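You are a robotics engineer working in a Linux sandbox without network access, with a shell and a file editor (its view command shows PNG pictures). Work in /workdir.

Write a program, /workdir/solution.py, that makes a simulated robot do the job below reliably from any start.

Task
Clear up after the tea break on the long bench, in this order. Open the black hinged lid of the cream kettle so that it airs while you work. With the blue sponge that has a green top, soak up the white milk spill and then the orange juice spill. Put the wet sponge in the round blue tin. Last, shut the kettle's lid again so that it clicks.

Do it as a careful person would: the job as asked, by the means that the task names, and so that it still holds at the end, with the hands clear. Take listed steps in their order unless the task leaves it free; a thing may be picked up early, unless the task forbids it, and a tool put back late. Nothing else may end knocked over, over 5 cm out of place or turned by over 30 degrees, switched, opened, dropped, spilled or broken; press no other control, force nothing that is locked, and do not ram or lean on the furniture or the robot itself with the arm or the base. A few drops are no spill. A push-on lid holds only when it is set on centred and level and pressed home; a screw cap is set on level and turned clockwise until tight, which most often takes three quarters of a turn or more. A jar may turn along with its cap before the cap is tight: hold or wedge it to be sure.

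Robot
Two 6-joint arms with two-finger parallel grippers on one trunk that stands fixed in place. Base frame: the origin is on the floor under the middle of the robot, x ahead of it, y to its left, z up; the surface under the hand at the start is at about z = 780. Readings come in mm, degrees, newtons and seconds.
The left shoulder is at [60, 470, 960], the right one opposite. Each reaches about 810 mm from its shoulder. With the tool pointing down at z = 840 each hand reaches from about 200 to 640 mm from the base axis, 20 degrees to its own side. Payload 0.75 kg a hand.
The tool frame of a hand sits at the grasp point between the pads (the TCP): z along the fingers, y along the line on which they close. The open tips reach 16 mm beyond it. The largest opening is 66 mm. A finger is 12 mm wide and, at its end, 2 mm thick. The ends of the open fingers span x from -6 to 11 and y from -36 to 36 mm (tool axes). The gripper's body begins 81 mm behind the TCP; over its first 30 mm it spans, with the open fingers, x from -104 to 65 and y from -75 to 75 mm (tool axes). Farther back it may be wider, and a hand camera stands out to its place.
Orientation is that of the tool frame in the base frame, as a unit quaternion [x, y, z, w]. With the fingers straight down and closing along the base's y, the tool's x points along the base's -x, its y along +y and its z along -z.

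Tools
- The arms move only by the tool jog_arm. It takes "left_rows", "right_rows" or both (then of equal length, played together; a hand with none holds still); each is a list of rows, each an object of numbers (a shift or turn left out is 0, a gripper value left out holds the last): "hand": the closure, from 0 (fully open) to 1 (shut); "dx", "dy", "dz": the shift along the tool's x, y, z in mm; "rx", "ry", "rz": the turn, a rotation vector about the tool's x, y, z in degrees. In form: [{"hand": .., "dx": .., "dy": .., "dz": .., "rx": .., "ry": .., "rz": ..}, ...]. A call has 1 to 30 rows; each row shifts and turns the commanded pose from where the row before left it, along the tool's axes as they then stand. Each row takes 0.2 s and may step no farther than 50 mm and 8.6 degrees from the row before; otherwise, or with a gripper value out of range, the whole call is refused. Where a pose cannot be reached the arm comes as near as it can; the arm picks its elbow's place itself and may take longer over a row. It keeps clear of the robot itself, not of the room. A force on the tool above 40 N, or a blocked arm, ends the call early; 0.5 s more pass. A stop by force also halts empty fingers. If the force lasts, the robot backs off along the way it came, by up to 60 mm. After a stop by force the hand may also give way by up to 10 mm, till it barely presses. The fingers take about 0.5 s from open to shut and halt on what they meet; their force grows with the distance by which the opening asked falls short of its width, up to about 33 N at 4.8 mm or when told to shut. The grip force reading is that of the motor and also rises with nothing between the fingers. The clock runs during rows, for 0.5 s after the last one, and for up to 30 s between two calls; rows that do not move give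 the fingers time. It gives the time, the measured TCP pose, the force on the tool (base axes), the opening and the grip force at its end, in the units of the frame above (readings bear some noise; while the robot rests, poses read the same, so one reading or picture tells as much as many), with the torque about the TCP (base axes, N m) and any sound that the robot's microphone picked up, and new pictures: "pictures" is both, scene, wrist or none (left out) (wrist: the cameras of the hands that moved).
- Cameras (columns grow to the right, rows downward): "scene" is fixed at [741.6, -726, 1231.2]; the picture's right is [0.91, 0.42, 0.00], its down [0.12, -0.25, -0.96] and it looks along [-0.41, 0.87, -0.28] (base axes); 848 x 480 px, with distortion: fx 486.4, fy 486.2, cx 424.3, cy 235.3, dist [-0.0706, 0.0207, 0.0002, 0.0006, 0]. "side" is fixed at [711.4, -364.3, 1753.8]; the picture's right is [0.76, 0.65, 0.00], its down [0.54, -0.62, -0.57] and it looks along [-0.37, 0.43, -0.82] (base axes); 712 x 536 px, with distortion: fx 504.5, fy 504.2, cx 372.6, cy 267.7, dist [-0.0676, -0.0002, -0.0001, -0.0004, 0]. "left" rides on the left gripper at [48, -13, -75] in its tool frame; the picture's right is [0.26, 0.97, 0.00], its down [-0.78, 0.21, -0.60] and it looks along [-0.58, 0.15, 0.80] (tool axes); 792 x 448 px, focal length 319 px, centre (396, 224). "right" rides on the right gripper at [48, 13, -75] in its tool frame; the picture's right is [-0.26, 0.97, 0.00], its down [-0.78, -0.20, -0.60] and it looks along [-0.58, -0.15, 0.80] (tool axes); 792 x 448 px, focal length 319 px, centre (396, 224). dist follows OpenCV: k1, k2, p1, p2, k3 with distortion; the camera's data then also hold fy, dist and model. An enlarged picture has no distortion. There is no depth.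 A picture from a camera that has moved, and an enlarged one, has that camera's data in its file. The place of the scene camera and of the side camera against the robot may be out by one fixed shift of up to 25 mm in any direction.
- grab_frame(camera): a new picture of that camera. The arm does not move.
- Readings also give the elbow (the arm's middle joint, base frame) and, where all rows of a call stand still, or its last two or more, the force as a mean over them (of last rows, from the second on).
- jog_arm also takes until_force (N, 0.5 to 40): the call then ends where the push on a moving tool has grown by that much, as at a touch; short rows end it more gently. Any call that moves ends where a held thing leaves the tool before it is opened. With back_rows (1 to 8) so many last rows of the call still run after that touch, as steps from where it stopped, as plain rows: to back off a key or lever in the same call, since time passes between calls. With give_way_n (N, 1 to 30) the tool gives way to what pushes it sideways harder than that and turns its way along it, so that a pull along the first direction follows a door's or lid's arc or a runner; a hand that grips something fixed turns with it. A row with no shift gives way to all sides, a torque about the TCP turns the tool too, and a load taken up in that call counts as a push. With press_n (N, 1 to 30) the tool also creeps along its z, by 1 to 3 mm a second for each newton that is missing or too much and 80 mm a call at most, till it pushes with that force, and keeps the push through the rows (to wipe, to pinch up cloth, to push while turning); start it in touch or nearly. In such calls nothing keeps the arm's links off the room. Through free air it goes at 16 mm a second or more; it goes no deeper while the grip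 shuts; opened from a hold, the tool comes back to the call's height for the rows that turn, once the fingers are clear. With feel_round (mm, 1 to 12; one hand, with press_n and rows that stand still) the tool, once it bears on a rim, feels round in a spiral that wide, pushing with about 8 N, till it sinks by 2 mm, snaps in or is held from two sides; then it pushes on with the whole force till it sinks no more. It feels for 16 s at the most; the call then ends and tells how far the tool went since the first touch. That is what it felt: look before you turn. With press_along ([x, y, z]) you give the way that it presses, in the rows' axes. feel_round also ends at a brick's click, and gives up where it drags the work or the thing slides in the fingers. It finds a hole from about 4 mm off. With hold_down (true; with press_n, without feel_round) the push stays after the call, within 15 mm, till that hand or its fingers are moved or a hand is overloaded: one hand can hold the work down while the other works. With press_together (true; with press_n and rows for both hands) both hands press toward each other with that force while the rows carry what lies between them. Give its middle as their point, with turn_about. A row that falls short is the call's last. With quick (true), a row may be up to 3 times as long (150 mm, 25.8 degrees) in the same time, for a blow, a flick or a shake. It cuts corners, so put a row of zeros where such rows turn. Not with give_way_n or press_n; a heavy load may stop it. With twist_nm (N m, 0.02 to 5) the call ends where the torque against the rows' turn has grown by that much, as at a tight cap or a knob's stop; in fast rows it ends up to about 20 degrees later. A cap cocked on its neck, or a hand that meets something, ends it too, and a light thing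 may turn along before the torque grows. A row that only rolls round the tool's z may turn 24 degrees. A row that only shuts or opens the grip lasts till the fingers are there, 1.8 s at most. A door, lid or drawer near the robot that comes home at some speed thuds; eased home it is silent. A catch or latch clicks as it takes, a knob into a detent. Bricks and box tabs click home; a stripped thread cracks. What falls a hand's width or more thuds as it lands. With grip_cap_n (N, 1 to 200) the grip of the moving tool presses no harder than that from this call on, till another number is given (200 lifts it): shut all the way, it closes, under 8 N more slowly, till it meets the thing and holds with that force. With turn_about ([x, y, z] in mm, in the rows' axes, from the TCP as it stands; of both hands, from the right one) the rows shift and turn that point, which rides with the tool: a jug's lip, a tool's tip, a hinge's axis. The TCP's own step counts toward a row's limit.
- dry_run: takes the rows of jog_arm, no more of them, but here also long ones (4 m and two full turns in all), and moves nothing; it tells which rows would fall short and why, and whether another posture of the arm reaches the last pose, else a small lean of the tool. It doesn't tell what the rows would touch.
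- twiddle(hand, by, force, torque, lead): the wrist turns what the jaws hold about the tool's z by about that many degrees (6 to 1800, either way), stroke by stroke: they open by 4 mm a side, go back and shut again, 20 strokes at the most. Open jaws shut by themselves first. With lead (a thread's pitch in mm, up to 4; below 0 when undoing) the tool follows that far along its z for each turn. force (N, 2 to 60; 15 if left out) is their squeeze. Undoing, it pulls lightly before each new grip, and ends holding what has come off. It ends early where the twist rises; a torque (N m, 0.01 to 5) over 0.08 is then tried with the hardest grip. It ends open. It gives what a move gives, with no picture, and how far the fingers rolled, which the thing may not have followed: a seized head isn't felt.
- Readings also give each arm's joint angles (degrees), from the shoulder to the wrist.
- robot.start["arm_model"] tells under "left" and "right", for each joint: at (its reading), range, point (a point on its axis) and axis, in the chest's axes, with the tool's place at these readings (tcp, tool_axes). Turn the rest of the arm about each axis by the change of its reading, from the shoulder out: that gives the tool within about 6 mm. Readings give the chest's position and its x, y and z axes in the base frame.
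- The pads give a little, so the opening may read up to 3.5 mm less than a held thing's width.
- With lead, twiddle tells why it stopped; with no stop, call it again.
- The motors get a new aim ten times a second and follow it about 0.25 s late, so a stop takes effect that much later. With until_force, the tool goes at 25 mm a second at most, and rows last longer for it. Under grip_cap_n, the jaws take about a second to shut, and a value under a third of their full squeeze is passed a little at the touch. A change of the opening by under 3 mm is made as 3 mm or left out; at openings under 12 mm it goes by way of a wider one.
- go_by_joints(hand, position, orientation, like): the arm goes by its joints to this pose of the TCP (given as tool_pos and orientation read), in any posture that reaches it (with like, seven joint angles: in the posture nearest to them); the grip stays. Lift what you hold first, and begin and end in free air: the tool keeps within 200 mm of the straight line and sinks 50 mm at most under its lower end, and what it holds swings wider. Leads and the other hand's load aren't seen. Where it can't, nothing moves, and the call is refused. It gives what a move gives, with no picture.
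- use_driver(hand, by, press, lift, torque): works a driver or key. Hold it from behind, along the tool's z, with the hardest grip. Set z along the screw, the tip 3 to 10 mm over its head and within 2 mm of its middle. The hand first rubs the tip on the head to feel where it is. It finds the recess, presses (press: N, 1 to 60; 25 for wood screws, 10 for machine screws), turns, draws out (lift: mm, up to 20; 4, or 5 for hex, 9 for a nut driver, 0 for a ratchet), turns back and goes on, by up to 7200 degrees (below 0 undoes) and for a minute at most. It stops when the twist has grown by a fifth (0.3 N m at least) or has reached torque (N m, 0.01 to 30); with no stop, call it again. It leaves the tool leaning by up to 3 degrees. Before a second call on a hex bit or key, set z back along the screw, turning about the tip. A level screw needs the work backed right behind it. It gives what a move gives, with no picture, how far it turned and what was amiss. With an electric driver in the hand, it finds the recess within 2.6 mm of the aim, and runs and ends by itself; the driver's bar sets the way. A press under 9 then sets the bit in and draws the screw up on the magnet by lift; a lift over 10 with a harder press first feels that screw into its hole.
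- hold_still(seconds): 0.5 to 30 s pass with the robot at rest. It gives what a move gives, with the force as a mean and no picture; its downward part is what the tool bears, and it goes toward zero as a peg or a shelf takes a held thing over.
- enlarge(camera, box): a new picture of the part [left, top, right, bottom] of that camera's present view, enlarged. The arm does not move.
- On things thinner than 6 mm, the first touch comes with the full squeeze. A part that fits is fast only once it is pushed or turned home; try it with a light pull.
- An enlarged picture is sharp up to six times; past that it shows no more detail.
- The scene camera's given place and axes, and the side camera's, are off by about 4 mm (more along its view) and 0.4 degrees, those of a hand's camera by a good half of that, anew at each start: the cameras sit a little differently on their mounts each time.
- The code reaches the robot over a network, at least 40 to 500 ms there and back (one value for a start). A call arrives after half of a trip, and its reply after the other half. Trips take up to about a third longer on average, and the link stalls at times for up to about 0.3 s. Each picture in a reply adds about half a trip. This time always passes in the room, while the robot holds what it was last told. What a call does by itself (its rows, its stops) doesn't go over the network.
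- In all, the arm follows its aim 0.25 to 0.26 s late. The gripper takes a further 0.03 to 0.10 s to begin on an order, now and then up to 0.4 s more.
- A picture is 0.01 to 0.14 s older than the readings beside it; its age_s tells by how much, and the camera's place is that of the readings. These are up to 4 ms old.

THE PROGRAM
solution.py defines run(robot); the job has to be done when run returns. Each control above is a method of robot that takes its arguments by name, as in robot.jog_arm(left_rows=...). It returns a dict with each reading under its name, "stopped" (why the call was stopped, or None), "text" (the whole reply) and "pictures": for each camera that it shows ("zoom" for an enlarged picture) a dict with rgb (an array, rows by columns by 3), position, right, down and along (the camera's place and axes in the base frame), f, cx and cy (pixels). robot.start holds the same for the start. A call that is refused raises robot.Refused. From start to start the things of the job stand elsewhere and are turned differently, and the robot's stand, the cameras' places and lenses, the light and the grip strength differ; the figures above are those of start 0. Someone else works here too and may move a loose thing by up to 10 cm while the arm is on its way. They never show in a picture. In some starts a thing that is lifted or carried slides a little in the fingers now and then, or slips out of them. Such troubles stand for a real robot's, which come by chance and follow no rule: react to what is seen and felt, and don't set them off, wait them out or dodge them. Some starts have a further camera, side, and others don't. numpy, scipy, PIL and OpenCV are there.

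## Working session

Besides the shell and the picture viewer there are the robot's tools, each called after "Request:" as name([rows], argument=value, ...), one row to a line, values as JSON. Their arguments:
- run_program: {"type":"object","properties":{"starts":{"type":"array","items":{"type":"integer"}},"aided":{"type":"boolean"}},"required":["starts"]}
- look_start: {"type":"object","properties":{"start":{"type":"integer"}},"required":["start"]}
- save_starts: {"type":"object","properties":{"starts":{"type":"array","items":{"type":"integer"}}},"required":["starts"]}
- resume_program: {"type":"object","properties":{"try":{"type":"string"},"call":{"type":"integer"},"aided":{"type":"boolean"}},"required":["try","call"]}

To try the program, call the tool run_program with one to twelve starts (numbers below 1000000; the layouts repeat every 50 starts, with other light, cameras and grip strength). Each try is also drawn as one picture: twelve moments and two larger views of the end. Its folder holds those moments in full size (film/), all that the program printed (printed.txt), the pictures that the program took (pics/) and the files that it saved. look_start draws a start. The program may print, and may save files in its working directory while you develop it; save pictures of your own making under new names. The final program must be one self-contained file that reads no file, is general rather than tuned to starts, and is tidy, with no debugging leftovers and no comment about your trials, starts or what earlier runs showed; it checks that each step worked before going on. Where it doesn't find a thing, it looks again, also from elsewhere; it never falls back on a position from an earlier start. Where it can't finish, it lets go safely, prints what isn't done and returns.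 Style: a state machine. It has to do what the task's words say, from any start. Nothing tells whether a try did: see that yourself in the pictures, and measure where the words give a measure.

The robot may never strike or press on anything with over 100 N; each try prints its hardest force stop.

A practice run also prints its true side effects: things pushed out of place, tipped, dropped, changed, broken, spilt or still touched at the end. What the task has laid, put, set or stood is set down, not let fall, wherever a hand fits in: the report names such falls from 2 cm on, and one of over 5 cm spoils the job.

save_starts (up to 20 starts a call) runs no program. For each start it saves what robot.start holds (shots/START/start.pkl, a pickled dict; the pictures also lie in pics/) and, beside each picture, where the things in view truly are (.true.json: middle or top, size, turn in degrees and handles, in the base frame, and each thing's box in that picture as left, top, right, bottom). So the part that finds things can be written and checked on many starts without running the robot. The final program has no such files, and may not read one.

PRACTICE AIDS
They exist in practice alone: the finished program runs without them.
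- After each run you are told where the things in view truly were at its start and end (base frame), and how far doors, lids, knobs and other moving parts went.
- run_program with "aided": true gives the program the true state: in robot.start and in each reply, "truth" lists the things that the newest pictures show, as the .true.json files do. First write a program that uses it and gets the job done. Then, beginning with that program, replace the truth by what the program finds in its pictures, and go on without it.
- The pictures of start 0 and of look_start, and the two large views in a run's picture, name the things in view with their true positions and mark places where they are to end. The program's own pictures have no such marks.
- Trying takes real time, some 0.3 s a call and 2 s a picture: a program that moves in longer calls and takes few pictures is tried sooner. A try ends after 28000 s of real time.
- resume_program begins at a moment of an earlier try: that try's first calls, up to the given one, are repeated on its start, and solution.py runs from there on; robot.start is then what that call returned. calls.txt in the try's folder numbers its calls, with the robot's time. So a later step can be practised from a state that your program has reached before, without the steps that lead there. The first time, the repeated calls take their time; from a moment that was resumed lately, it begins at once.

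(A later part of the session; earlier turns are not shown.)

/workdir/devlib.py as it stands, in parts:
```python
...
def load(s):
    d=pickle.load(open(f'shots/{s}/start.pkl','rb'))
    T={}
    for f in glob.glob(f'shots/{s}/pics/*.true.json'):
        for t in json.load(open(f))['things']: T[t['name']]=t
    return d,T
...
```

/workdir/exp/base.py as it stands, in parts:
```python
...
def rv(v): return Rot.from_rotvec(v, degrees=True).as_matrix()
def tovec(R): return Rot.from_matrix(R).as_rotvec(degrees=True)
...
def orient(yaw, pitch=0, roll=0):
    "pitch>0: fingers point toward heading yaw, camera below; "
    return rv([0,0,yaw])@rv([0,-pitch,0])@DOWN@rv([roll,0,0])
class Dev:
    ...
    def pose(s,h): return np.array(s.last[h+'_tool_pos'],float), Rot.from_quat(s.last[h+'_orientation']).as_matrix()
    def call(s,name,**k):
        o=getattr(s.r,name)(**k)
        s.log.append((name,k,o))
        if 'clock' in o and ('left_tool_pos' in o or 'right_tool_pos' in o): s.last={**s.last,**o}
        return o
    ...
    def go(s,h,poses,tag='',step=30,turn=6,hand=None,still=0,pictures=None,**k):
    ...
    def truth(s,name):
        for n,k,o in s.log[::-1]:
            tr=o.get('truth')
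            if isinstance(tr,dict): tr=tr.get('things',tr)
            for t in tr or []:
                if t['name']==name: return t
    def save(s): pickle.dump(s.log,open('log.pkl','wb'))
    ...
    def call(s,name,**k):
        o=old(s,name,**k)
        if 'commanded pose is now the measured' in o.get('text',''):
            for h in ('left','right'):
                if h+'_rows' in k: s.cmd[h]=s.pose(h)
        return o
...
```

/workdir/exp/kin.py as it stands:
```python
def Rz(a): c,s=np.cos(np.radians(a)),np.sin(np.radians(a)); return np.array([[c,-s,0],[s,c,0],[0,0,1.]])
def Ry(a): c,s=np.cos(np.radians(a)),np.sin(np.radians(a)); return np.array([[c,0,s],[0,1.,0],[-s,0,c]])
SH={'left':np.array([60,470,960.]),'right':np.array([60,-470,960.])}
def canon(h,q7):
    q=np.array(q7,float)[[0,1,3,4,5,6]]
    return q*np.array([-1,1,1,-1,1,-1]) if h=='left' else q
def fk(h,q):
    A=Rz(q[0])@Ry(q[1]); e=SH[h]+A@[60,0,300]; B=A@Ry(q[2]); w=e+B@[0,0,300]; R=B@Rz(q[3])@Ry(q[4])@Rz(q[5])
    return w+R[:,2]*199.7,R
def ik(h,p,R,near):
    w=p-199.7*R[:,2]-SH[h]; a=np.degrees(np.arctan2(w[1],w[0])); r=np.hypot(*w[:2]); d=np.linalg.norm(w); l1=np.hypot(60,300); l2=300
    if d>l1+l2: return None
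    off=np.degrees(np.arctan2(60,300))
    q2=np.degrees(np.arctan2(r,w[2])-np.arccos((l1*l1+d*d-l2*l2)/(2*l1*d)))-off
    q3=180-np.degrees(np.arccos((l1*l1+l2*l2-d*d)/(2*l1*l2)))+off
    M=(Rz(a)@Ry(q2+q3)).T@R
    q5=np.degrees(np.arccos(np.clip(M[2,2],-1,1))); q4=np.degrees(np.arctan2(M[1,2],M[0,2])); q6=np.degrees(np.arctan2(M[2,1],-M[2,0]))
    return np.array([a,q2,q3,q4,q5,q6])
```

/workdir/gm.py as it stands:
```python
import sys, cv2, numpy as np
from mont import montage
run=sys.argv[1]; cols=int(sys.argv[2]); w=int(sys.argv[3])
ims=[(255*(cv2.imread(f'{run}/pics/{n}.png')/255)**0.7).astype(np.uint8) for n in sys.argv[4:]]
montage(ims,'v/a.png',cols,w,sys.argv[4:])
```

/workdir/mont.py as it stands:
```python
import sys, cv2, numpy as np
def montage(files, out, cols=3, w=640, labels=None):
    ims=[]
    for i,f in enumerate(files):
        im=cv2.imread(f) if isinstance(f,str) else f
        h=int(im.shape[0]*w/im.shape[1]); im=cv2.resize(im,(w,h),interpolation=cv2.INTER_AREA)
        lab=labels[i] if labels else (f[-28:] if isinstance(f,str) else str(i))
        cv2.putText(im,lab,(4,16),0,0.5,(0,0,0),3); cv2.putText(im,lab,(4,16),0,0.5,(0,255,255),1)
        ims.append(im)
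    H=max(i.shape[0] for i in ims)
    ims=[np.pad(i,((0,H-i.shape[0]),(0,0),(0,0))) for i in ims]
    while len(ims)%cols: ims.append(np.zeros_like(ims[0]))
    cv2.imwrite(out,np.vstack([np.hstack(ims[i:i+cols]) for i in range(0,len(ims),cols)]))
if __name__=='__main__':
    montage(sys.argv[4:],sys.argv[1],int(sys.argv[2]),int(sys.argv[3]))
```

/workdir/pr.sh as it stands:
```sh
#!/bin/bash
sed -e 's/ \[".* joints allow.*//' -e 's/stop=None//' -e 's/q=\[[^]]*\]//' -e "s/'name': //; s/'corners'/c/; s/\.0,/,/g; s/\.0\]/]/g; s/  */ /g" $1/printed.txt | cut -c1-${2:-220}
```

View /workdir/v/a.png

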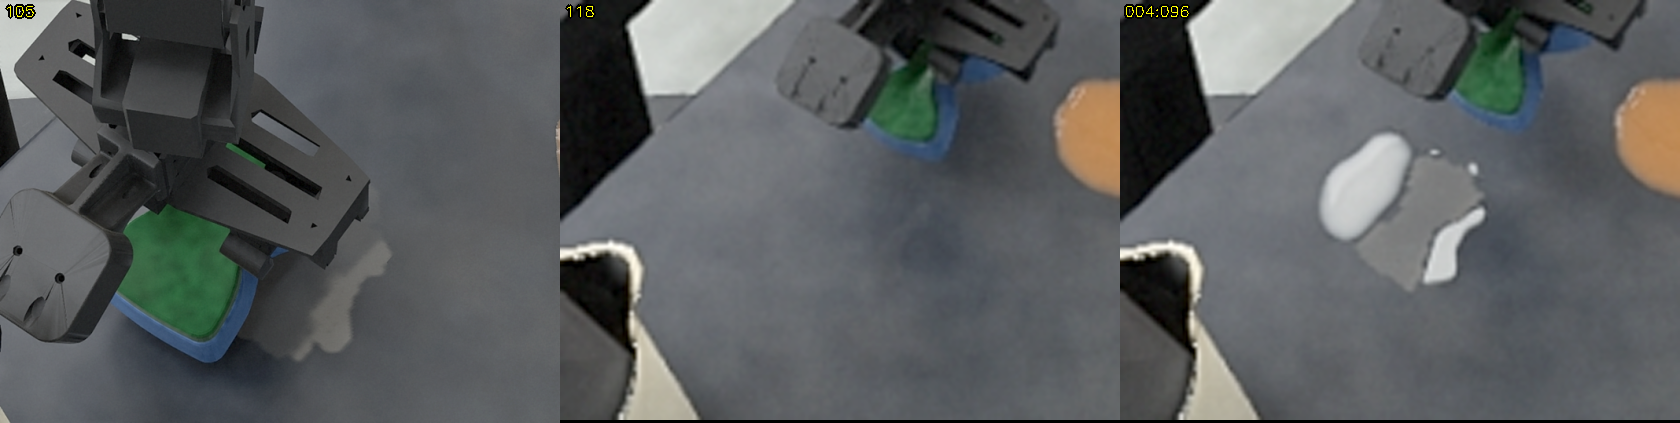

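View /workdir/runs/005_start0/film.png

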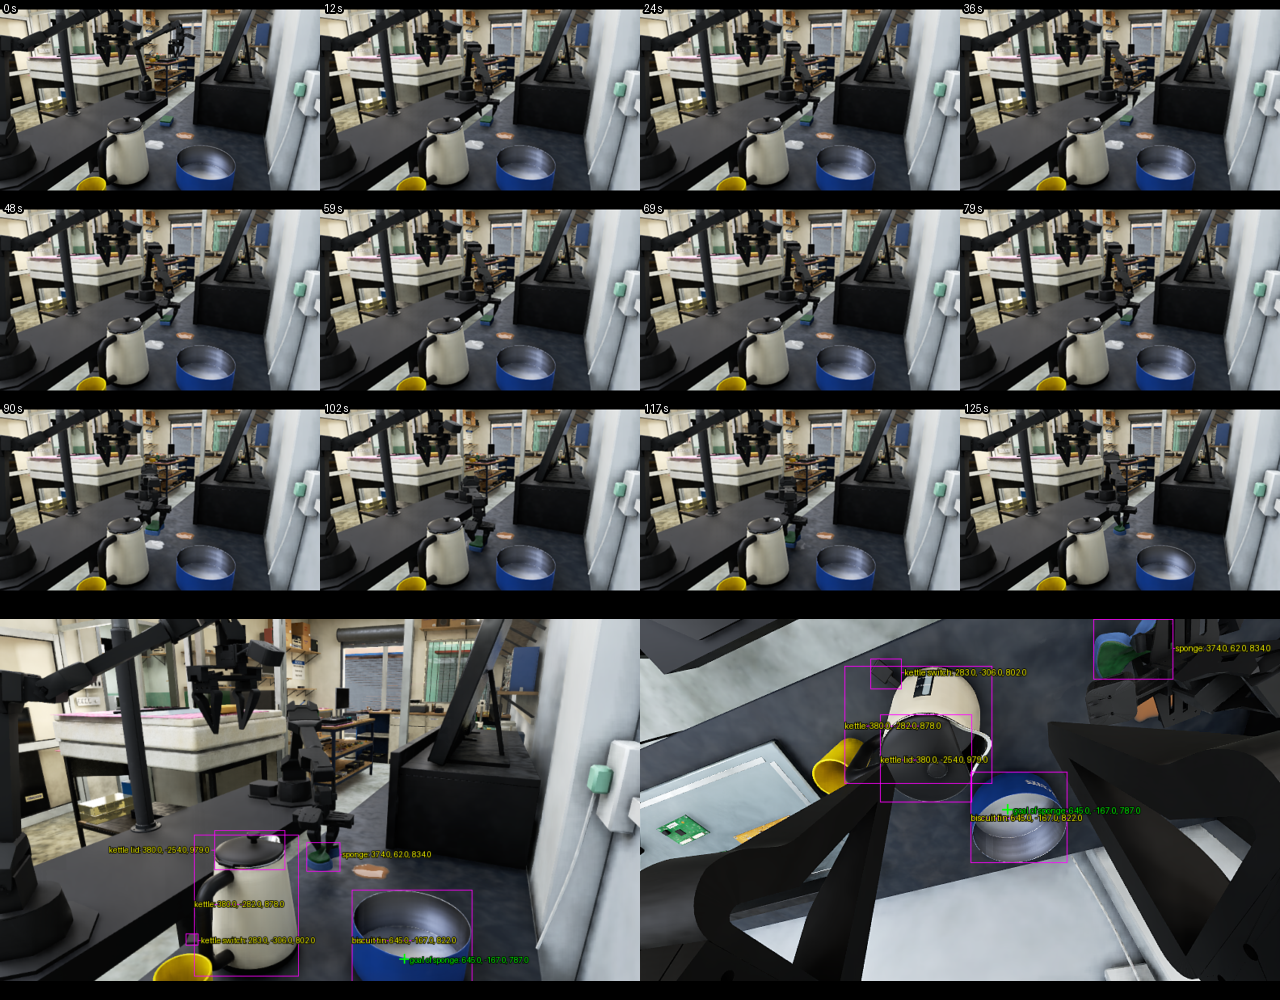

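```bash
cd /workdir; cat > exp/e4.py <<'E'
def settle(d,h,p,R,tol=1.5,n=3,tag='settle'):
    for i in range(n):
        pm,Rm=d.pose(h); e=p-pm; w=tovec(R@Rm.T)
        if np.linalg.norm(e)<tol and np.linalg.norm(w)<1.5: break
        c,C=d.cmd[h]; d.go(h,[(c+e,rv(w)@C)],tag)
def run(robot):
    d=Dev(robot); h='right'
    def st():
        k=d.truth('kettle'); print('     lid',d.truth('kettle lid')['now'],'kettle',k['centre'],k['yaw'],k['tilt'])
    try:
        L=d.truth('kettle lid'); K=np.array(L['handles'][0]); H=np.array(L['pivot'])
        def arc(a,pitch,r=K-H,back=8):
            R=orient(-90,-pitch); return H+rv([a,0,0])@r-R[:,2]*back,R
        p,R=arc(0,10)
        d.go(h,[(p+[0,0,100],orient(-45,-5)),(p+[0,0,45],R)],'above',pictures='wrist')
        d.go(h,[(p+[0,0,5],R)],'down',step=15); settle(d,h,p,R)
        d.call('grab_frame',camera=h)
        off=d.cmd[h][0]-d.pose(h)[0]
        d.go(h,[d.cmd[h]],'grip',hand=1,still=2,pictures='wrist'); st()
        for a in (3,6,9,12,16,22,30,40):
            d.go(h,[arc(a,10+a*.7)],f'a={a}',step=3,turn=2); st()
        d.go(h,[d.cmd[h]],'release',hand=0,still=3,pictures='wrist'); st()
        d.call('hold_still',seconds=2); st()
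        d.go(h,[d.cmd[h]],'grip',hand=1,still=2); st()
        for a in (55,70,78,84,90):
            d.go(h,[arc(a,10+a*.7)],f'a={a}',step=5,turn=3); st()
        d.go(h,[arc(83,10+83*.7)],f'a=83',step=5,turn=3,pictures='both'); st()
        d.go(h,[d.cmd[h]],'release',hand=0,still=3,pictures='wrist'); st()
        d.go(h,[arc(83,68,back=60)],'back',pictures='both'); st()
        d.go(h,[(K+[-80,-20,200],orient(0))],'home',pictures='both'); st()
        d.call('grab_frame',camera='side')
        d.go(h,[arc(83,68,back=70)],'back'); st()
        d.go(h,[arc(83,68)],'in',step=12); st()
        d.go(h,[d.cmd[h]],'grip',hand=1,still=2); st()
        d.go(h,[arc(a,10+a*.7) for a in range(78,19,-4)],'close',step=8,turn=4); st()
        for a in (12,6,2,-2,-5,-8,-11,-14,-18):
            o=d.go(h,[arc(a,10+max(a,0)*.7)],f'a={a}',step=3,turn=2); st()
        d.go(h,[arc(0,10)],'ease'); st()
        d.go(h,[d.cmd[h]],'release',hand=0,still=3); st()
        d.go(h,[arc(0,10,back=60)],'back',pictures='wrist'); st()
    finally: d.save()
E
cat exp/base.py exp/kin.py exp/vis.py exp/e4.py > solution.py
```

```text
(no output)
```

Request:
run_program(starts=[0,5,14], aided=true)

```text
start 0: the program ran to its end; ended at 78 s after 44 calls; force stops 1, the hardest at 41 N; side effects: none; picture: runs/006_start0/film.png
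truly, at the start (base frame, mm): kettle lid middle [380.0, -254.0, 979.0], turned to -0.0 degrees (shut 0.0, open 82.0); sponge middle [327.0, 237.0, 796.0]; biscuit tin middle [645.0, -167.0, 822.0], turned -141.0 degrees; kettle middle [380.0, -282.0, 878.0], turned -90.0 degrees; kettle switch middle [283.0, -306.0, 802.0], turned to -0.0 degrees (shut 0.0, open 14.0); old television middle [673.0, 640.0, 1272.0], turned -90.0 degrees
truly, at the end (base frame, mm): kettle lid middle [383.0, -247.0, 979.0], turned to -0.0 degrees (shut 0.0, open 82.0); sponge middle [327.0, 237.0, 796.0]; biscuit tin middle [645.0, -167.0, 822.0], turned -141.0 degrees; kettle middle [381.0, -275.0, 878.0], turned -93.0 degrees; kettle switch middle [283.0, -294.0, 802.0], turned to 0.0 degrees (shut 0.0, open 14.0); yellow pot middle [400.0, -440.0, 830.0], turned 180.0 degrees; old television middle [673.0, 640.0, 1272.0], turned -90.0 degrees
truly, parts that move: kettle lid turns from 0 (shut) to 82 (open) degrees: -0 at the start, -0 to 38.2 on the way, -0 at the end; kettle switch turns from 0 (shut) to 14 (open) degrees: -0 at the start, -0 to -0 on the way, 0 at the end
241.3 1020.8] err=[-0.4 -3.7 13.6] rot=[ 1.  -1.3 -0.3] F=[-12.5 -11.7   9.9] gap=0.0 g=24.9 q=[ 31.1   2.2   0.   95.7   9.2  75.4 119.4] stop=None []
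     lid -0.0 kettle [382.0, -282.0, 878.0] -89.0 0
[37] a=-5 t=68.0 p=[ 380.3 -240.  1020.7] err=[ 0.3 -3.3 17.4] rot=[ 1.1 -1.5  0. ] F=[-6.2 -6.4 18.1] gap=0.0 g=24.2 q=[ 31.3   2.2   0.   95.6   8.9  75.1 119.4] stop=None []
     lid -0.0 kettle [382.0, -281.0, 878.0] -90.0 0
[38] a=-8 t=69.3 p=[ 381.  -238.1 1020.4] err=[ 1.  -2.2 21.2] rot=[ 1.4 -2.   0.1] F=[-0.6 -4.6 26.1] gap=0.0 g=25.5 q=[ 31.5   2.2   0.   95.7   9.   74.5 119.5] stop=None []
     lid -0.0 kettle [381.0, -280.0, 878.0] -91.0 0
[39] a=-11 t=70.5 p=[ 381.3 -236.4 1020.3] err=[ 1.3 -1.  25.2] rot=[ 1.8 -2.4 -0. ] F=[ 3.2 -1.2 34.2] gap=0.0 g=24.8 q=[ 31.6   2.1   0.   95.9   9.2  73.9 119.5] stop=None []
     lid -0.0 kettle [381.0, -278.0, 878.0] -92.0 0
[40] a=-14 t=71.8 p=[ 381.7 -234.6 1020.2] err=[ 1.7  0.5 29.1] rot=[ 2.3 -2.8 -0.1] F=[ 2.2 -2.5 38.9] gap=0.0 g=25.2 q=[ 31.7   2.    0.   96.2   9.5  73.1 119.5] stop=None []
     lid -0.0 kettle [380.0, -276.0, 878.0] -93.0 0
[41] a=-18 t=73.0 p=[ 382.9 -234.4 1020.5] err=[0. 0. 0.] rot=[0. 0. 0.] F=[-1.8 -3.  -2.2] gap=0.0 g=0.1 q=[ 31.6   1.7   0.   96.5   9.5  72.3 119.4] stop=stopped in row 2 (right hand): the force on the tool passed its limit at 41 N (the readings are from after the stop); the commanded pose is now the measured one ['stops so far: 1, the hardest at 41 N', 'stopped in row 2 (right hand): the force on the tool passed its limit at 41 N (the readings are from after the stop); the commanded pose is now the measured one']
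     lid -0.0 kettle [380.0, -275.0, 878.0] -93.0 0
[42] ease t=74.0 p=[ 380.4 -235.7 1020.9] err=[ 0.4  2.7 11. ] rot=[ 1.4 -1.5 -0. ] F=[-5.8 -1.8  3.5] gap=0.0 g=0.0 q=[ 31.7   2.7   0.   95.    9.3  75.1 119.7] stop=None ['stops so far: 1, the hardest at 41 N']
     lid -0.0 kettle [380.0, -275.0, 878.0] -93.0 0
[43] release t=76.2 p=[ 380.1 -237.2 1015.1] err=[0.1 1.2 5.2] rot=[ 0.5 -0.4  0. ] F=[-0.5 -0.8  2.9] gap=66.0 g=0.1 q=[ 31.7   3.5   0.   95.    9.   75.9 119.8] stop=None ['stops so far: 1, the hardest at 41 N']
     lid -0.0 kettle [381.0, -275.0, 878.0] -93.0 0
[44] back t=77.4 p=[ 380.2 -245.5 1050.4] err=[  0.2   1.9 -10.7] rot=[-0.6  1.6  0.2] F=[-2.3  0.1 -8.4] gap=66.0 g=0.0 q=[ 30.5   3.6   0.   88.    8.9  85.1 119.8] stop=None ['stops so far: 1, the hardest at 41 N']
     lid -0.0 kettle [381.0, -275.0, 878.0] -93.0 0

start 5: the program ran to its end; ended at 64 s after 43 calls; force stops 1, the hardest at 40 N; side effects: none; picture: runs/006_start5/film.png
truly, at the start (base frame, mm): kettle lid middle [330.0, -154.0, 979.0], turned to -0.0 degrees (shut 0.0, open 82.0); sponge middle [301.0, 214.0, 796.0]; biscuit tin middle [575.0, -58.0, 822.0], turned -117.0 degrees; kettle middle [330.0, -182.0, 878.0], turned -90.0 degrees; kettle switch middle [233.0, -206.0, 802.0], turned to -0.0 degrees (shut 0.0, open 14.0); yellow pot middle [350.0, -340.0, 830.0], turned 180.0 degrees
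truly, at the end (base frame, mm): kettle lid middle [331.0, -146.0, 979.0], turned to -0.0 degrees (shut 0.0, open 82.0); sponge middle [301.0, 214.0, 796.0]; biscuit tin middle [575.0, -58.0, 822.0], turned -117.0 degrees; kettle middle [329.0, -174.0, 878.0], turned -92.0 degrees; kettle switch middle [232.0, -195.0, 802.0], turned to 0.0 degrees (shut 0.0, open 14.0); yellow pot middle [350.0, -340.0, 830.0], turned 180.0 degrees
truly, parts that move: kettle lid turns from 0 (shut) to 82 (open) degrees: -0 at the start, -0 to 37.1 on the way, -0 at the end; kettle switch turns from 0 (shut) to 14 (open) degrees: -0 at the start, -0 to -0 on the way, 0 at the end
.9 1020.9] err=[-0.7 -4.3 13.7] rot=[ 1.4 -0.7 -0.3] F=[-13.  -17.1   5.6] gap=0.0 g=22.8 q=[ 47.2   6.8   0.   89.8   7.5  74.5 136.1] stop=None []
     lid -0.0 kettle [330.0, -181.0, 878.0] -90.0 0
[36] a=-5 t=56.2 p=[ 329.5 -141.6 1021. ] err=[-0.5 -4.9 17.7] rot=[ 1.4 -0.8 -0.3] F=[-10.1 -16.4  17.1] gap=0.0 g=22.6 q=[ 47.3   6.8   0.   89.7   7.4  74.5 136.1] stop=None []
     lid -0.0 kettle [330.0, -181.0, 878.0] -90.0 0
[37] a=-8 t=57.2 p=[ 330.3 -138.9 1021.2] err=[ 0.3 -3.  22. ] rot=[ 1.9 -1.3 -0.3] F=[-4.1 -7.5 20.5] gap=0.0 g=22.5 q=[ 47.5   6.9   0.   89.7   7.4  73.8 136.1] stop=None []
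     lid -0.0 kettle [329.0, -179.0, 878.0] -91.0 0
[38] a=-11 t=58.1 p=[ 330.9 -137.  1020.8] err=[ 0.9 -1.6 25.7] rot=[ 2.3 -1.6 -0.1] F=[-0.8 -4.  27.8] gap=0.0 g=23.2 q=[ 47.6   6.9   0.   89.8   7.4  73.2 136.1] stop=None []
     lid -0.0 kettle [329.0, -178.0, 878.0] -91.0 0
[39] a=-14 t=59.1 p=[ 331.4 -135.3 1020.6] err=[ 1.4 -0.2 29.5] rot=[ 2.8 -1.9 -0.3] F=[ 1.4 -3.  34.1] gap=0.0 g=22.8 q=[ 47.7   6.9   0.   89.9   7.5  72.5 136.1] stop=None []
     lid -0.0 kettle [329.0, -176.0, 878.0] -92.0 0
[40] a=-18 t=60.2 p=[ 333.  -133.8 1021.5] err=[0. 0. 0.] rot=[0. 0. 0.] F=[ 1.2  1.3 -0.2] gap=0.0 g=0.1 q=[ 47.7   6.6   0.   90.2   7.5  71.4 136.1] stop=stopped in row 2 (right hand): the force on the tool passed its limit at 40 N (the readings are from after the stop); the commanded pose is now the measured one ['stops so far: 1, the hardest at 40 N', 'stopped in row 2 (right hand): the force on the tool passed its limit at 40 N (the readings are from after the stop); the commanded pose is now the measured one']
     lid -0.0 kettle [330.0, -174.0, 878.0] -92.0 0
[41] ease t=61.0 p=[ 330.3 -136.6 1020.9] err=[ 0.3  1.8 11. ] rot=[ 1.8 -1.3 -0. ] F=[-6.4 -5.8  2.7] gap=0.0 g=0.3 q=[ 47.7   7.3   0.   89.2   7.4  74.  136.1] stop=None ['stops so far: 1, the hardest at 40 N']
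     lid -0.0 kettle [329.0, -174.0, 878.0] -92.0 0
[42] release t=63.2 p=[ 330.4 -136.8 1021. ] err=[ 0.4  1.6 11.1] rot=[ 1.9 -1.3  0. ] F=[-3.2 -4.  -2.9] gap=65.9 g=0.1 q=[ 47.7   7.3   0.   89.1   7.3  74.1 136.1] stop=None ['stops so far: 1, the hardest at 40 N']
     lid -0.0 kettle [329.0, -174.0, 878.0] -92.0 0
[43] back t=64.2 p=[ 327.8 -146.4 1055.1] err=[-2.2  1.  -6. ] rot=[-0.5  0.9  0.5] F=[-7.1 -7.3 -9.7] gap=65.9 g=0.1 q=[ 47.    7.4   0.   82.3   7.3  84.1 136.2] stop=None ['stops so far: 1, the hardest at 40 N']
     lid -0.0 kettle [329.0, -174.0, 878.0] -92.0 0

start 14: the program ran to its end; ended at 81 s after 42 calls; force stops 4, the hardest at 42 N; side effects: none; picture: runs/006_start14/film.png
truly, at the start (base frame, mm): kettle lid middle [381.0, -403.0, 979.0], turned to -0.0 degrees (shut 0.0, open 82.0); sponge middle [294.0, 160.0, 796.0]; biscuit tin middle [636.0, -227.0, 822.0], turned -106.0 degrees; old television middle [672.0, 490.0, 1272.0], turned -90.0 degrees; kettle middle [380.0, -431.0, 878.0], turned -90.0 degrees; kettle switch middle [283.0, -455.0, 802.0], turned to -0.0 degrees (shut 0.0, open 14.0)
truly, at the end (base frame, mm): kettle lid middle [352.0, -391.0, 979.0], turned to -0.0 degrees (shut 0.0, open 82.0); sponge middle [294.0, 160.0, 796.0]; biscuit tin middle [636.0, -227.0, 822.0], turned -106.0 degrees; kettle middle [357.0, -419.0, 878.0], turned -80.0 degrees; kettle switch middle [266.0, -460.0, 802.0], turned to 0.0 degrees (shut 0.0, open 14.0); yellow pot middle [400.0, -590.0, 830.0], turned -180.0 degrees; old television middle [672.0, 490.0, 1272.0], turned -90.0 degrees
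truly, parts that move: kettle lid turns from 0 (shut) to 82 (open) degrees: -0 at the start, -0 to 41.5 on the way, -0 at the end; kettle switch turns from 0 (shut) to 14 (open) degrees: -0 at the start, -0 to -0 on the way, 0 at the end
 384.6 -393.6 1020.6] err=[0. 0. 0.] rot=[0. 0. 0.] F=[ 0.1 -0.8  3.4] gap=0.2 g=0.8 q=[  7.6  -7.9   0.  107.3   9.8  75.5  96.1] stop=stopped in row 10 (right hand): the force on the tool passed its limit at 40 N (the readings are from after the stop); the commanded pose is now the measured one ['stops so far: 2, the hardest at 42 N', 'stopped in row 10 (right hand): the force on the tool passed its limit at 40 N (the readings are from after the stop); the commanded pose is now the measured one']
     lid -0.0 kettle [380.0, -430.0, 878.0] -91.0 0
[38] a=-14 t=73.3 p=[ 384.9 -393.1 1020.5] err=[0. 0. 0.] rot=[0. 0. 0.] F=[0.5 0.2 3.3] gap=0.4 g=1.3 q=[  7.7  -8.2   0.  107.6   9.7  74.9  96.3] stop=stopped in row 10 (right hand): the force on the tool passed its limit at 42 N (the readings are from after the stop); the commanded pose is now the measured one ['stops so far: 3, the hardest at 42 N', 'stopped in row 10 (right hand): the force on the tool passed its limit at 42 N (the readings are from after the stop); the commanded pose is now the measured one']
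     lid -0.0 kettle [380.0, -429.0, 878.0] -91.0 0
[39] a=-18 t=76.2 p=[ 385.  -392.7 1020.2] err=[0. 0. 0.] rot=[0. 0. 0.] F=[0.2 0.9 3.1] gap=0.2 g=1.0 q=[  7.7  -8.6   0.  108.    9.8  74.3  96.2] stop=stopped in row 11 (right hand): the force on the tool passed its limit at 40 N (the readings are from after the stop); the commanded pose is now the measured one ['stops so far: 4, the hardest at 42 N', 'stopped in row 11 (right hand): the force on the tool passed its limit at 40 N (the readings are from after the stop); the commanded pose is now the measured one']
     lid -0.0 kettle [380.0, -429.0, 878.0] -92.0 0
[40] ease t=77.2 p=[ 384.9 -392.9 1020.7] err=[ 4.9 -4.5 10.8] rot=[-0.  -2.9 -0.7] F=[-3.4 -6.7  6.8] gap=0.0 g=0.1 q=[  7.7  -7.3   0.  106.5   9.8  76.6  96.2] stop=None ['stops so far: 4, the hardest at 42 N']
     lid -0.0 kettle [380.0, -429.0, 878.0] -92.0 0
[41] release t=79.3 p=[ 385.8 -388.3 1022.9] err=[ 5.8  0.1 13. ] rot=[ 0.6 -2.8 -1.1] F=[ 5.9 -0.9 16. ] gap=64.8 g=0.0 q=[  8.2  -7.1   0.  105.9  10.3  76.8  96.9] stop=None ['stops so far: 4, the hardest at 42 N']
     lid -0.0 kettle [359.0, -419.0, 878.0] -81.0 0
[42] back t=80.7 p=[ 379.  -396.2 1057.2] err=[-1.   1.2 -3.9] rot=[-0.3  0.4 -0. ] F=[-7.   0.  -7.7] gap=66.0 g=0.1 q=[ 7.1 -6.9  0.  99.   9.8 87.2 96.7] stop=None ['stops so far: 4, the hardest at 42 N']
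     lid -0.0 kettle [357.0, -419.0, 878.0] -80.0 0
```

```bash
cd /workdir; ./pr.sh runs/006_start0 200| sed -e 's/rot=\[[^]]*\]//' | paste -sd'\n' | awk '/^ lid/{printf "%s",$0;next}{printf "\n%s",$0}' | head -30;  ./pr.sh runs/006_start14 200| sed -e 's/rot=\[[^]]*\]//' | awk '/^ lid/{printf "%s",$0;next}{printf "\n%s",$0}' | head -18; grep -il -e click -e thud -e sound runs/006*/printed.txt; ls runs/006_start0/pics/*.png | xargs -n1 basename | tr '\n' ' '
```

```text
[1] above t=4.0 p=[ 382.5 -237.6 1048.4] err=[ 2.5 0.8 -6.5]  F=[14.1 9.6 6.1] gap=66.0 g=0.1 []
[2] down t=5.6 p=[ 381.9 -238.3 1014.5] err=[ 1.9 0.1 -0.4]  F=[9.8 6.5 5.2] gap=66.0 g=0.1 []
[3] settle t=6.6 p=[ 380.5 -238.9 1004.9] err=[ 2.4 -0.4 -5.4]  F=[13.5 8.1 4.4] gap=66.0 g=0.0 []
[4] settle t=7.7 p=[ 379.3 -237.9 1007. ] err=[ 1.7 0.1 -8.2]  F=[ 7.8 3.7 -3.1] gap=66.0 g=0.0 []
[5] settle t=8.8 p=[ 377.7 -238.7 1007.2] err=[ -0.6 -0.2 -10.9]  F=[-0.3 -0.2 -9.5] gap=66.0 g=0.1 []
[7] grip t=11.2 p=[ 378.6 -239.3 1008.8] err=[ 0.3 -0.8 -9.3]  F=[ 5.1 4.4 -1.6] gap=22.6 g=32.8 [] lid 0.1 kettle [378, -281, 878] -89.0 0
[8] a=3 t=12.6 p=[ 380. -240.5 1009.3] err=[ 0. -0.5 -4.4]  F=[ 5.8 5. -1.2] gap=22.6 g=33.2 [] lid 0.2 kettle [379, -282, 878] -89.0 1
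[9] a=6 t=13.8 p=[ 379.8 -239.2 1008.4] err=[-0.2 2.6 -9.1]  F=[13.3 10.3 1.6] gap=22.6 g=32.4 [] lid 0.1 kettle [379, -281, 878] -89.0 0
[10] a=9 t=15.1 p=[ 379.6 -242.4 1009.2] err=[ -0.4 1.4 -11.9]  F=[15.7 10.4 -0.8] gap=22.6 g=32.7 [] lid 0.1 kettle [379, -282, 879] -89.0 1
[11] a=12 t=16.4 p=[ 381.3 -245.8 1010.4] err=[ 1.3 0.1 -14.3]  F=[16.3 10.4 -3.5] gap=22.6 g=33.2 [] lid 0.1 kettle [380, -283, 879] -89.0 2
[12] a=16 t=17.6 p=[ 379.9 -247. 1019.5] err=[-0.1 2.1 -9.7]  F=[9.2 7.8 1.7] gap=22.8 g=32.9 [] lid 9.3 kettle [380, -282, 878] -89.0 1
[13] a=22 t=19.3 p=[ 381. -251.7 1030.2] err=[ 1. 2.8 -5.4]  F=[13.2 9.3 3.7] gap=22.6 g=33.1 [] lid 19.4 kettle [381, -281, 878] -90.0 0
[14] a=30 t=20.9 p=[ 380.6 -258.9 1037.9] err=[ 0.6 3.8 -5.4]  F=[13.6 7.6 3.4] gap=22.6 g=32.9 [] lid 27.1 kettle [381, -282, 878] -89.0 0
[15] a=40 t=22.8 p=[ 380.7 -270.7 1047.3] err=[ 0.7 3.6 -3.8]  F=[13.4 6.1 2.8] gap=22.6 g=32.8 [] lid 38.2 kettle [382, -282, 878] -89.0 0
[16] release t=24.6 p=[ 382. -274.4 1047. ] err=[ 2. -0.1 -4.1]  F=[14.7 3.1 4.4] gap=65.5 g=0.0 [] lid 2.9 kettle [382, -282, 878] -89.0 0 lid 2.9 kettle [382, -282, 878] -89.0 0
[18] grip t=29.5 p=[ 381.2 -275.3 1046.7] err=[ 1.2 -1. -4.4]  F=[ 2.2 0.8 -4.2] gap=0.0 g=23.9 [] lid 2.9 kettle [382, -282, 878] -89.0 0
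[19] a=55 t=31.3 p=[ 383.4 -293.3 1055.2] err=[ 3.4 0.5 -3.7]  F=[14.4 3.1 1.1] gap=0.0 g=24.0 [] lid 2.9 kettle [382, -282, 878] -89.0 0
[20] a=70 t=33.2 p=[ 381.2 -314.6 1065. ] err=[1.2 0.2 3.5]  F=[2.7 2. 5.6] gap=0.0 g=24.0 [] lid 2.9 kettle [382, -282, 878] -89.0 0
[21] a=78 t=34.7 p=[ 379.7 -326.1 1064.9] err=[-0.3 0. 4.3]  F=[2.1 1.4 4.9] gap=0.0 g=23.2 [] lid 2.9 kettle [382, -282, 878] -89.0 0
[22] a=84 t=36.0 p=[ 380.2 -335.7 1062.4] err=[ 0.2 -1.2 3.5]  F=[2.8 1.2 4.6] gap=0.0 g=23.3 [] lid 2.9 kettle [382, -282, 878] -89.0 0
[23] a=90 t=37.3 p=[ 379.7 -342.7 1060.6] err=[-0.3 -0. 4.3]  F=[2.6 1. 4.8] gap=0.0 g=24.6 [] lid 2.9 kettle [382, -282, 878] -89.0 0
[24] a=83 t=38.5 p=[ 379.5 -334.7 1052.5] err=[-0.5 -1.6 -6.7]  F=[-1.1 -1.2 -8.4] gap=0.0 g=23.6 [] lid 2.9 kettle [382, -282, 878] -89.0 0
[25] release t=40.9 p=[ 379.7 -334.2 1052.9] err=[-0.3 -1.1 -6.3]  F=[-0.7 -0.7 -6.9] gap=66.0 g=0.0 [] lid 2.9 kettle [382, -282, 878] -89.0 0
[26] back t=42.4 p=[ 379.1 -377.3 1071.7] err=[-0.9 4. -7. ]  F=[-3.6 2.5 -7.1] gap=66.0 g=0.1 [] lid 2.9 kettle [382, -282, 878] -89.0 0
[27] home t=47.6 p=[ 298.7 -257.9 1203.8] err=[-1.3 -0.9 1.8]  F=[-10.5 -10.6 -16.8] gap=66.0 g=0.0 [] lid 2.9 kettle [382, -282, 878] -89.0 0
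[29] back t=53.0 p=[ 378.1 -392.1 1086.9] err=[-1.9 -1.5 4.4]  F=[ 2.1 -0.5 5.6] gap=66.0 g=0.1 [] lid 2.9 kettle [382, -282, 878] -89.0 0
[30] in t=55.1 p=[ 380.3 -336.4 1059.6] err=[ 0.3 -3.3 0.4]  F=[ 7.5 -3.3 3.8] gap=66.0 g=0.2 [] lid 2.9 kettle [382, -282, 878] -89.0 0
[31] grip t=57.0 p=[ 380.3 -336. 1059.3] err=[ 0.3 -2.9 0.1]  F=[ 4.8 -1.6 2.1] gap=0.0 g=24.8 [] lid 2.9 kettle [382, -282, 878] -89.0 0
[32] close t=60.9 p=[ 378. -256.7 1038.2] err=[-2. -2.2 2.6]  F=[-12.6 -4.4 -5.6] gap=0.0 g=24.7 [] lid 2.9 kettle [382, -282, 878] -89.0 0

[1] above t=4.1 p=[ 382.8 -387.6 1049.3] err=[ 2.8 0.8 -5.6]  F=[15.1 2.6 5.5] gap=66.0 g=0.1 []
[2] down t=5.8 p=[ 381.9 -388. 1015.6] err=[1.9 0.4 0.7]  F=[7.1 0.5 6.2] gap=66.0 g=0.1 []
[3] settle t=6.9 p=[ 380.1 -388.1 1009.1] err=[ 2. 0.7 -0.1]  F=[8.3 1.4 6. ] gap=66.0 g=0.1 []
[5] grip t=9.3 p=[ 379.8 -387.9 1007. ] err=[ 1.7 0.9 -2.2]  F=[3.2 0.8 0.6] gap=22.6 g=33.1 [] lid -0.0 kettle [380, -431, 878] -90.0 0
[6] a=3 t=10.8 p=[ 379.4 -389.5 1007.8] err=[-0.6 0.5 -5.9]  F=[-4. 1.7 -9.3] gap=22.6 g=33.2 [] lid 0.2 kettle [380, -432, 878] -90.0 0
[7] a=6 t=12.1 p=[ 379.1 -389.3 1010.8] err=[-0.9 2.5 -6.7]  F=[-3.6 1.9 -9.3] gap=22.6 g=32.9 [] lid 3.1 kettle [380, -431, 878] -90.0 0
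[8] a=9 t=13.3 p=[ 378.9 -390.6 1013.6] err=[-1.1 3.2 -7.5]  F=[-3.6 2.6 -8.4] gap=22.6 g=33.1 [] lid 5.3 kettle [380, -431, 878] -90.0 0
[9] a=12 t=14.6 p=[ 378.8 -392.2 1017.4] err=[-1.2 3.7 -7.3]  F=[-3.3 3.9 -6.1] gap=22.6 g=33.2 [] lid 8.4 kettle [380, -431, 878] -90.0 0
[10] a=16 t=15.9 p=[ 378.6 -394.4 1021.1] err=[-1.4 4.7 -8.1]  F=[-1.5 3.8 -7.1] gap=22.6 g=33.1 [] lid 11.8 kettle [380, -431, 878] -90.0 0
[11] a=22 t=17.3 p=[ 378.7 -400.1 1029.9] err=[-1.3 4.4 -5.7]  F=[-7.4 5. -7.3] gap=22.6 g=32.9 [] lid 19.6 kettle [380, -431, 878] -90.0 0
[12] a=30 t=19.0 p=[ 378.3 -409. 1040.3] err=[-1.7 3.7 -3. ]  F=[-7.2 4.7 -3.8] gap=22.6 g=33.3 [] lid 29.6 kettle [380, -432, 878] -90.0 0
[13] a=40 t=20.9 p=[ 377.7 -421.5 1050.1] err=[-2.3 2.8 -1. ]  F=[-14.1 5.8 -6.4] gap=22.6 g=32.5 [] lid 41.5 kettle [380, -432, 878] -90.0 0
[14] release t=22.8 p=[ 378.3 -423.1 1050.4] err=[-1.7 1.2 -0.7]  F=[-7.5 3.3 -2.4] gap=66.0 g=0.1 [] lid 2.9 kettle [380, -432, 878] -90.0 0 lid 2.9 kettle [380, -432, 878] -90.0 0
[16] grip t=27.6 p=[ 378.8 -423.6 1050.6] err=[-1.2 0.7 -0.5]  F=[-9.8 3.1 -4.6] gap=0.0 g=25.2 [] lid 2.9 kettle [380, -432, 878] -90.0 0
[17] a=55 t=29.5 p=[ 378.5 -442.6 1058.1] err=[-1.5 1.2 -0.8]  F=[-10.2 5.9 -3.7] gap=0.0 g=25.4 [] lid 2.9 kettle [380, -432, 878] -90.0 0
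[18] a=70 t=31.3 p=[ 379.1 -463. 1059.7] err=[-0.9 1.8 -1.8]  F=[-11.9 6.9 -4. ] gap=0.0 g=25.2 [] lid 2.9 kettle [380, -432, 878] -90.0 0
[19] a=78 t=32.8 p=[ 379.3 -473.7 1059.2] err=[-0.7 2.4 -1.4]  F=[-7.8 8. -0.9] gap=0.0 g=26.0 [] lid 2.9 kettle [380, -432, 878] -90.0 0
runs/006_start0/printed.txt
runs/006_start14/printed.txt
runs/006_start5/printed.txt
000_left.png 000_right.png 000_scene.png 000_side.png 001_right.png 007_right.png 008_right.png 020_right.png 030_right.png 030_scene.png 031_right.png 032_right.png 032_scene.png 033_right.png 033_scene.png 034_side.png 054_right.png 
```

```bash
cd /workdir; for s in 0 5 14; do grep -i -A1 -e click -e thud -e sound runs/006_start$s/printed.txt | sed -e 's/rot=\[[^]]*\]//; s/q=\[[^]]*\]//; s/  */ /g' | cut -c1-250; done; ./pr.sh runs/006_start5 200| sed -e 's/rot=\[[^]]*\]//' | awk '/^ lid/{printf "%s",$0;next}{printf "\n%s",$0}' | sed -n 5,14p; python3 - <<'E'
import pickle
log=pickle.load(open('runs/006_start0/log.pkl','rb'))
for i,(n,k,o) in enumerate(log):
    ks=[a for a in o if not a.startswith(('left_','right_','chest','clock','text','stopped','pictures','truth','right joints','arm_model'))]
    if ks: print(i,{a:o[a] for a in ks})
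E
python3 gm.py runs/006_start0 3 560 001_right 007_right 008_right 020_right 032_scene 033_right
```

```text
[35] a=2 t=65.5 p=[ 379.4 -241.7 1020.8] err=[-0.6 -2.3 8.4] F=[-12.8 -10.9 1.9] gap=0.0 g=24.7 stop=None ['heard: click']
 lid -0.0 kettle [382.0, -282.0, 878.0] -89.0 0
[34] a=2 t=54.2 p=[ 328.9 -142.7 1021.2] err=[-1.1 -3.3 8.8] F=[-11.1 -15.6 1.8] gap=0.0 g=22.5 stop=None ['heard: click']
 lid -0.0 kettle [330.0, -181.0, 878.0] -90.0 0
[32] a=6 t=62.3 p=[ 383.5 -396.2 1020.2] err=[ 3.5 -4.4 2.7] F=[ 8.8 -4.3 11. ] gap=0.0 g=25.9 stop=None ['heard: click']
 lid -0.0 kettle [380.0, -432.0, 878.0] -90.0 0
[4] settle t=6.7 p=[ 329.1 -138.4 1009.8] err=[ 0.5 1.9 -6.3]  F=[ 9.5 11.3 2.3] gap=65.9 g=0.1 []
[6] grip t=8.4 p=[ 329.3 -139.3 1009.9] err=[ 0.7 1. -6.2]  F=[ 3.8 4.7 -0.1] gap=22.7 g=33.1 [] lid 0.1 kettle [329, -182, 878] -90.0 0
[7] a=3 t=9.3 p=[ 329.7 -138.4 1009.4] err=[-0.3 1.6 -4.3]  F=[11.3 12. 6.5] gap=22.7 g=33.2 [] lid -0.0 kettle [329, -181, 878] -90.0 0
[8] a=6 t=10.3 p=[ 329.6 -138.8 1009.3] err=[-0.4 3. -8.2]  F=[11.8 13.8 4.1] gap=22.7 g=33.3 [] lid 0.0 kettle [329, -181, 878] -90.0 0
[9] a=9 t=11.2 p=[ 329.7 -139.3 1009.3] err=[ -0.3 4.5 -11.8]  F=[13.7 16.7 -0.5] gap=22.7 g=33.2 [] lid 0.1 kettle [329, -181, 878] -90.0 0
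[10] a=12 t=12.2 p=[ 330. -143.6 1010.7] err=[ 0. 2.3 -14. ]  F=[14.5 16.1 -1.2] gap=22.7 g=33.1 [] lid 0.1 kettle [330, -183, 879] -90.0 1
[11] a=16 t=13.2 p=[ 331.1 -148.6 1012.3] err=[ 1.1 0.5 -16.9]  F=[15.1 16.2 -3.5] gap=22.7 g=33.3 [] lid 0.1 kettle [330, -185, 879] -90.0 2
[12] a=22 t=14.3 p=[ 332.3 -155.2 1013.8] err=[ 2.3 -0.7 -21.8]  F=[15.3 13.7 -7.3] gap=22.7 g=33.0 [] lid 0.2 kettle [331, -187, 880] -90.0 4
[13] a=30 t=15.7 p=[ 329.6 -159.4 1038.1] err=[-0.4 3.3 -5.2]  F=[12.2 11.1 5.5] gap=22.7 g=33.4 [] lid 26.3 kettle [330, -181, 878] -90.0 0
[14] a=40 t=17.3 p=[ 329.4 -171.4 1047. ] err=[-0.6 2.9 -4.1]  F=[11.4 10.6 5.1] gap=22.7 g=33.2 [] lid 37.1 kettle [330, -181, 878] -90.0 0
6 {'taken': ''}
28 {'taken': ''}
35 {'heard': 'click'}
41 {'stops so far': '1, the hardest at 41 N'}
42 {'stops so far': '1, the hardest at 41 N'}
43 {'stops so far': '1, the hardest at 41 N'}
44 {'stops so far': '1, the hardest at 41 N'}
```

View /workdir/v/a.png

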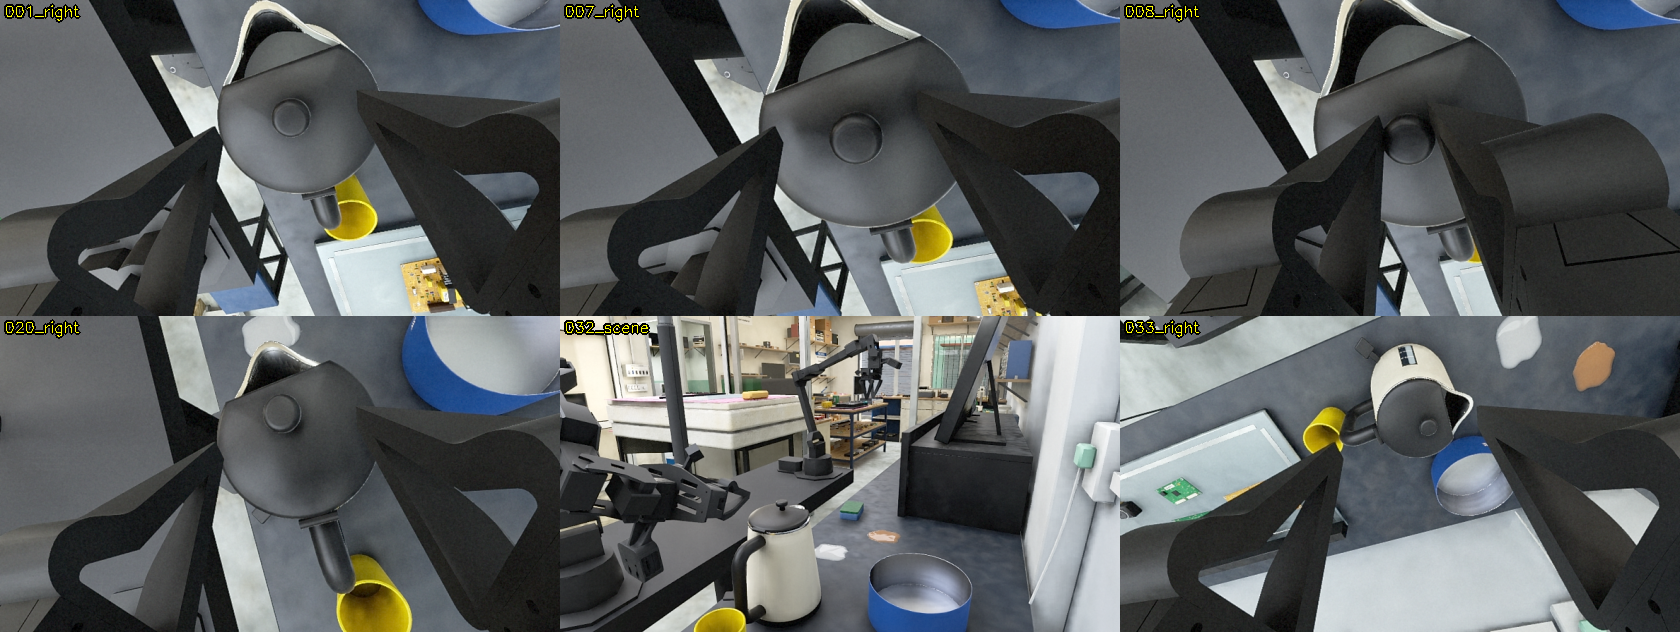

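```bash
cd /workdir; cat > exp/e5.py <<'E'
def run(robot):
    d=Dev(robot); h='right'
    out=[]
    def st(tag):
        k=d.truth('kettle'); out.append(f"{tag}: {d.truth('kettle lid')['now']}/{np.array(k['centre'])-k0}/y{k['yaw']+90:.0f}/t{k['tilt']}"+(' '+d.log[-1][2].get('heard','')))
        return d.truth('kettle lid')['now']
    d.report=lambda *a: None
    try:
        L=d.truth('kettle lid'); K=np.array(L['handles'][0]); H=np.array(L['pivot']); k0=np.array(d.truth('kettle')['centre'])
        def arc(a,pitch,r=K-H,back=8):
            R=orient(-90,-pitch); return H+rv([a,0,0])@r-R[:,2]*back,R
        p,R=arc(0,10)
        d.go(h,[(p+[0,0,110],orient(-90,-10))],'above',pictures='wrist',turn=8)
        d.go(h,[(p+[0,0,35],R)],'above',pictures='wrist')
        e=d.pose(h)[0]-d.cmd[h][0]
        d.go(h,[(p-e,R)],'down',step=15)
        d.go(h,[d.cmd[h]],'grip',hand=1,still=1,pictures='wrist'); st('grip %.1f'%d.last['right_finger_gap'])
        free=False
        for z in range(8,50,4):
            d.go(h,[(p+[0,-z*.25,z],R)],step=10)
            if st(f'z{z} {d.pose(h)[0][2]-p[2]:.0f}')>5: free=True; break
        if free:
            d.go(h,[arc(28,25)],step=8,pictures='wrist'); st('a28')
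            d.go(h,[arc(a,min(65,10+a*.7)) for a in range(32,85,4)],step=10,turn=4,pictures='wrist'); st('a84')
            d.go(h,[d.cmd[h]],'release',hand=0,still=1); st('rel')
            d.go(h,[arc(84,65,back=60)],'back',pictures='wrist'); st('back')
        else:
            d.call('grab_frame',camera=h)
            d.go(h,[(p-[0,0,4],R)],step=5); d.go(h,[d.cmd[h]],'release',hand=0,still=1); st('down')
        print(' | '.join(out[:1]+out[-8:]).replace('. ',' ').replace('.]',']').replace('  ',' '))
    finally: d.save()
E
cat exp/base.py exp/kin.py exp/vis.py exp/e5.py > solution.py
```

```text
(no output)
```

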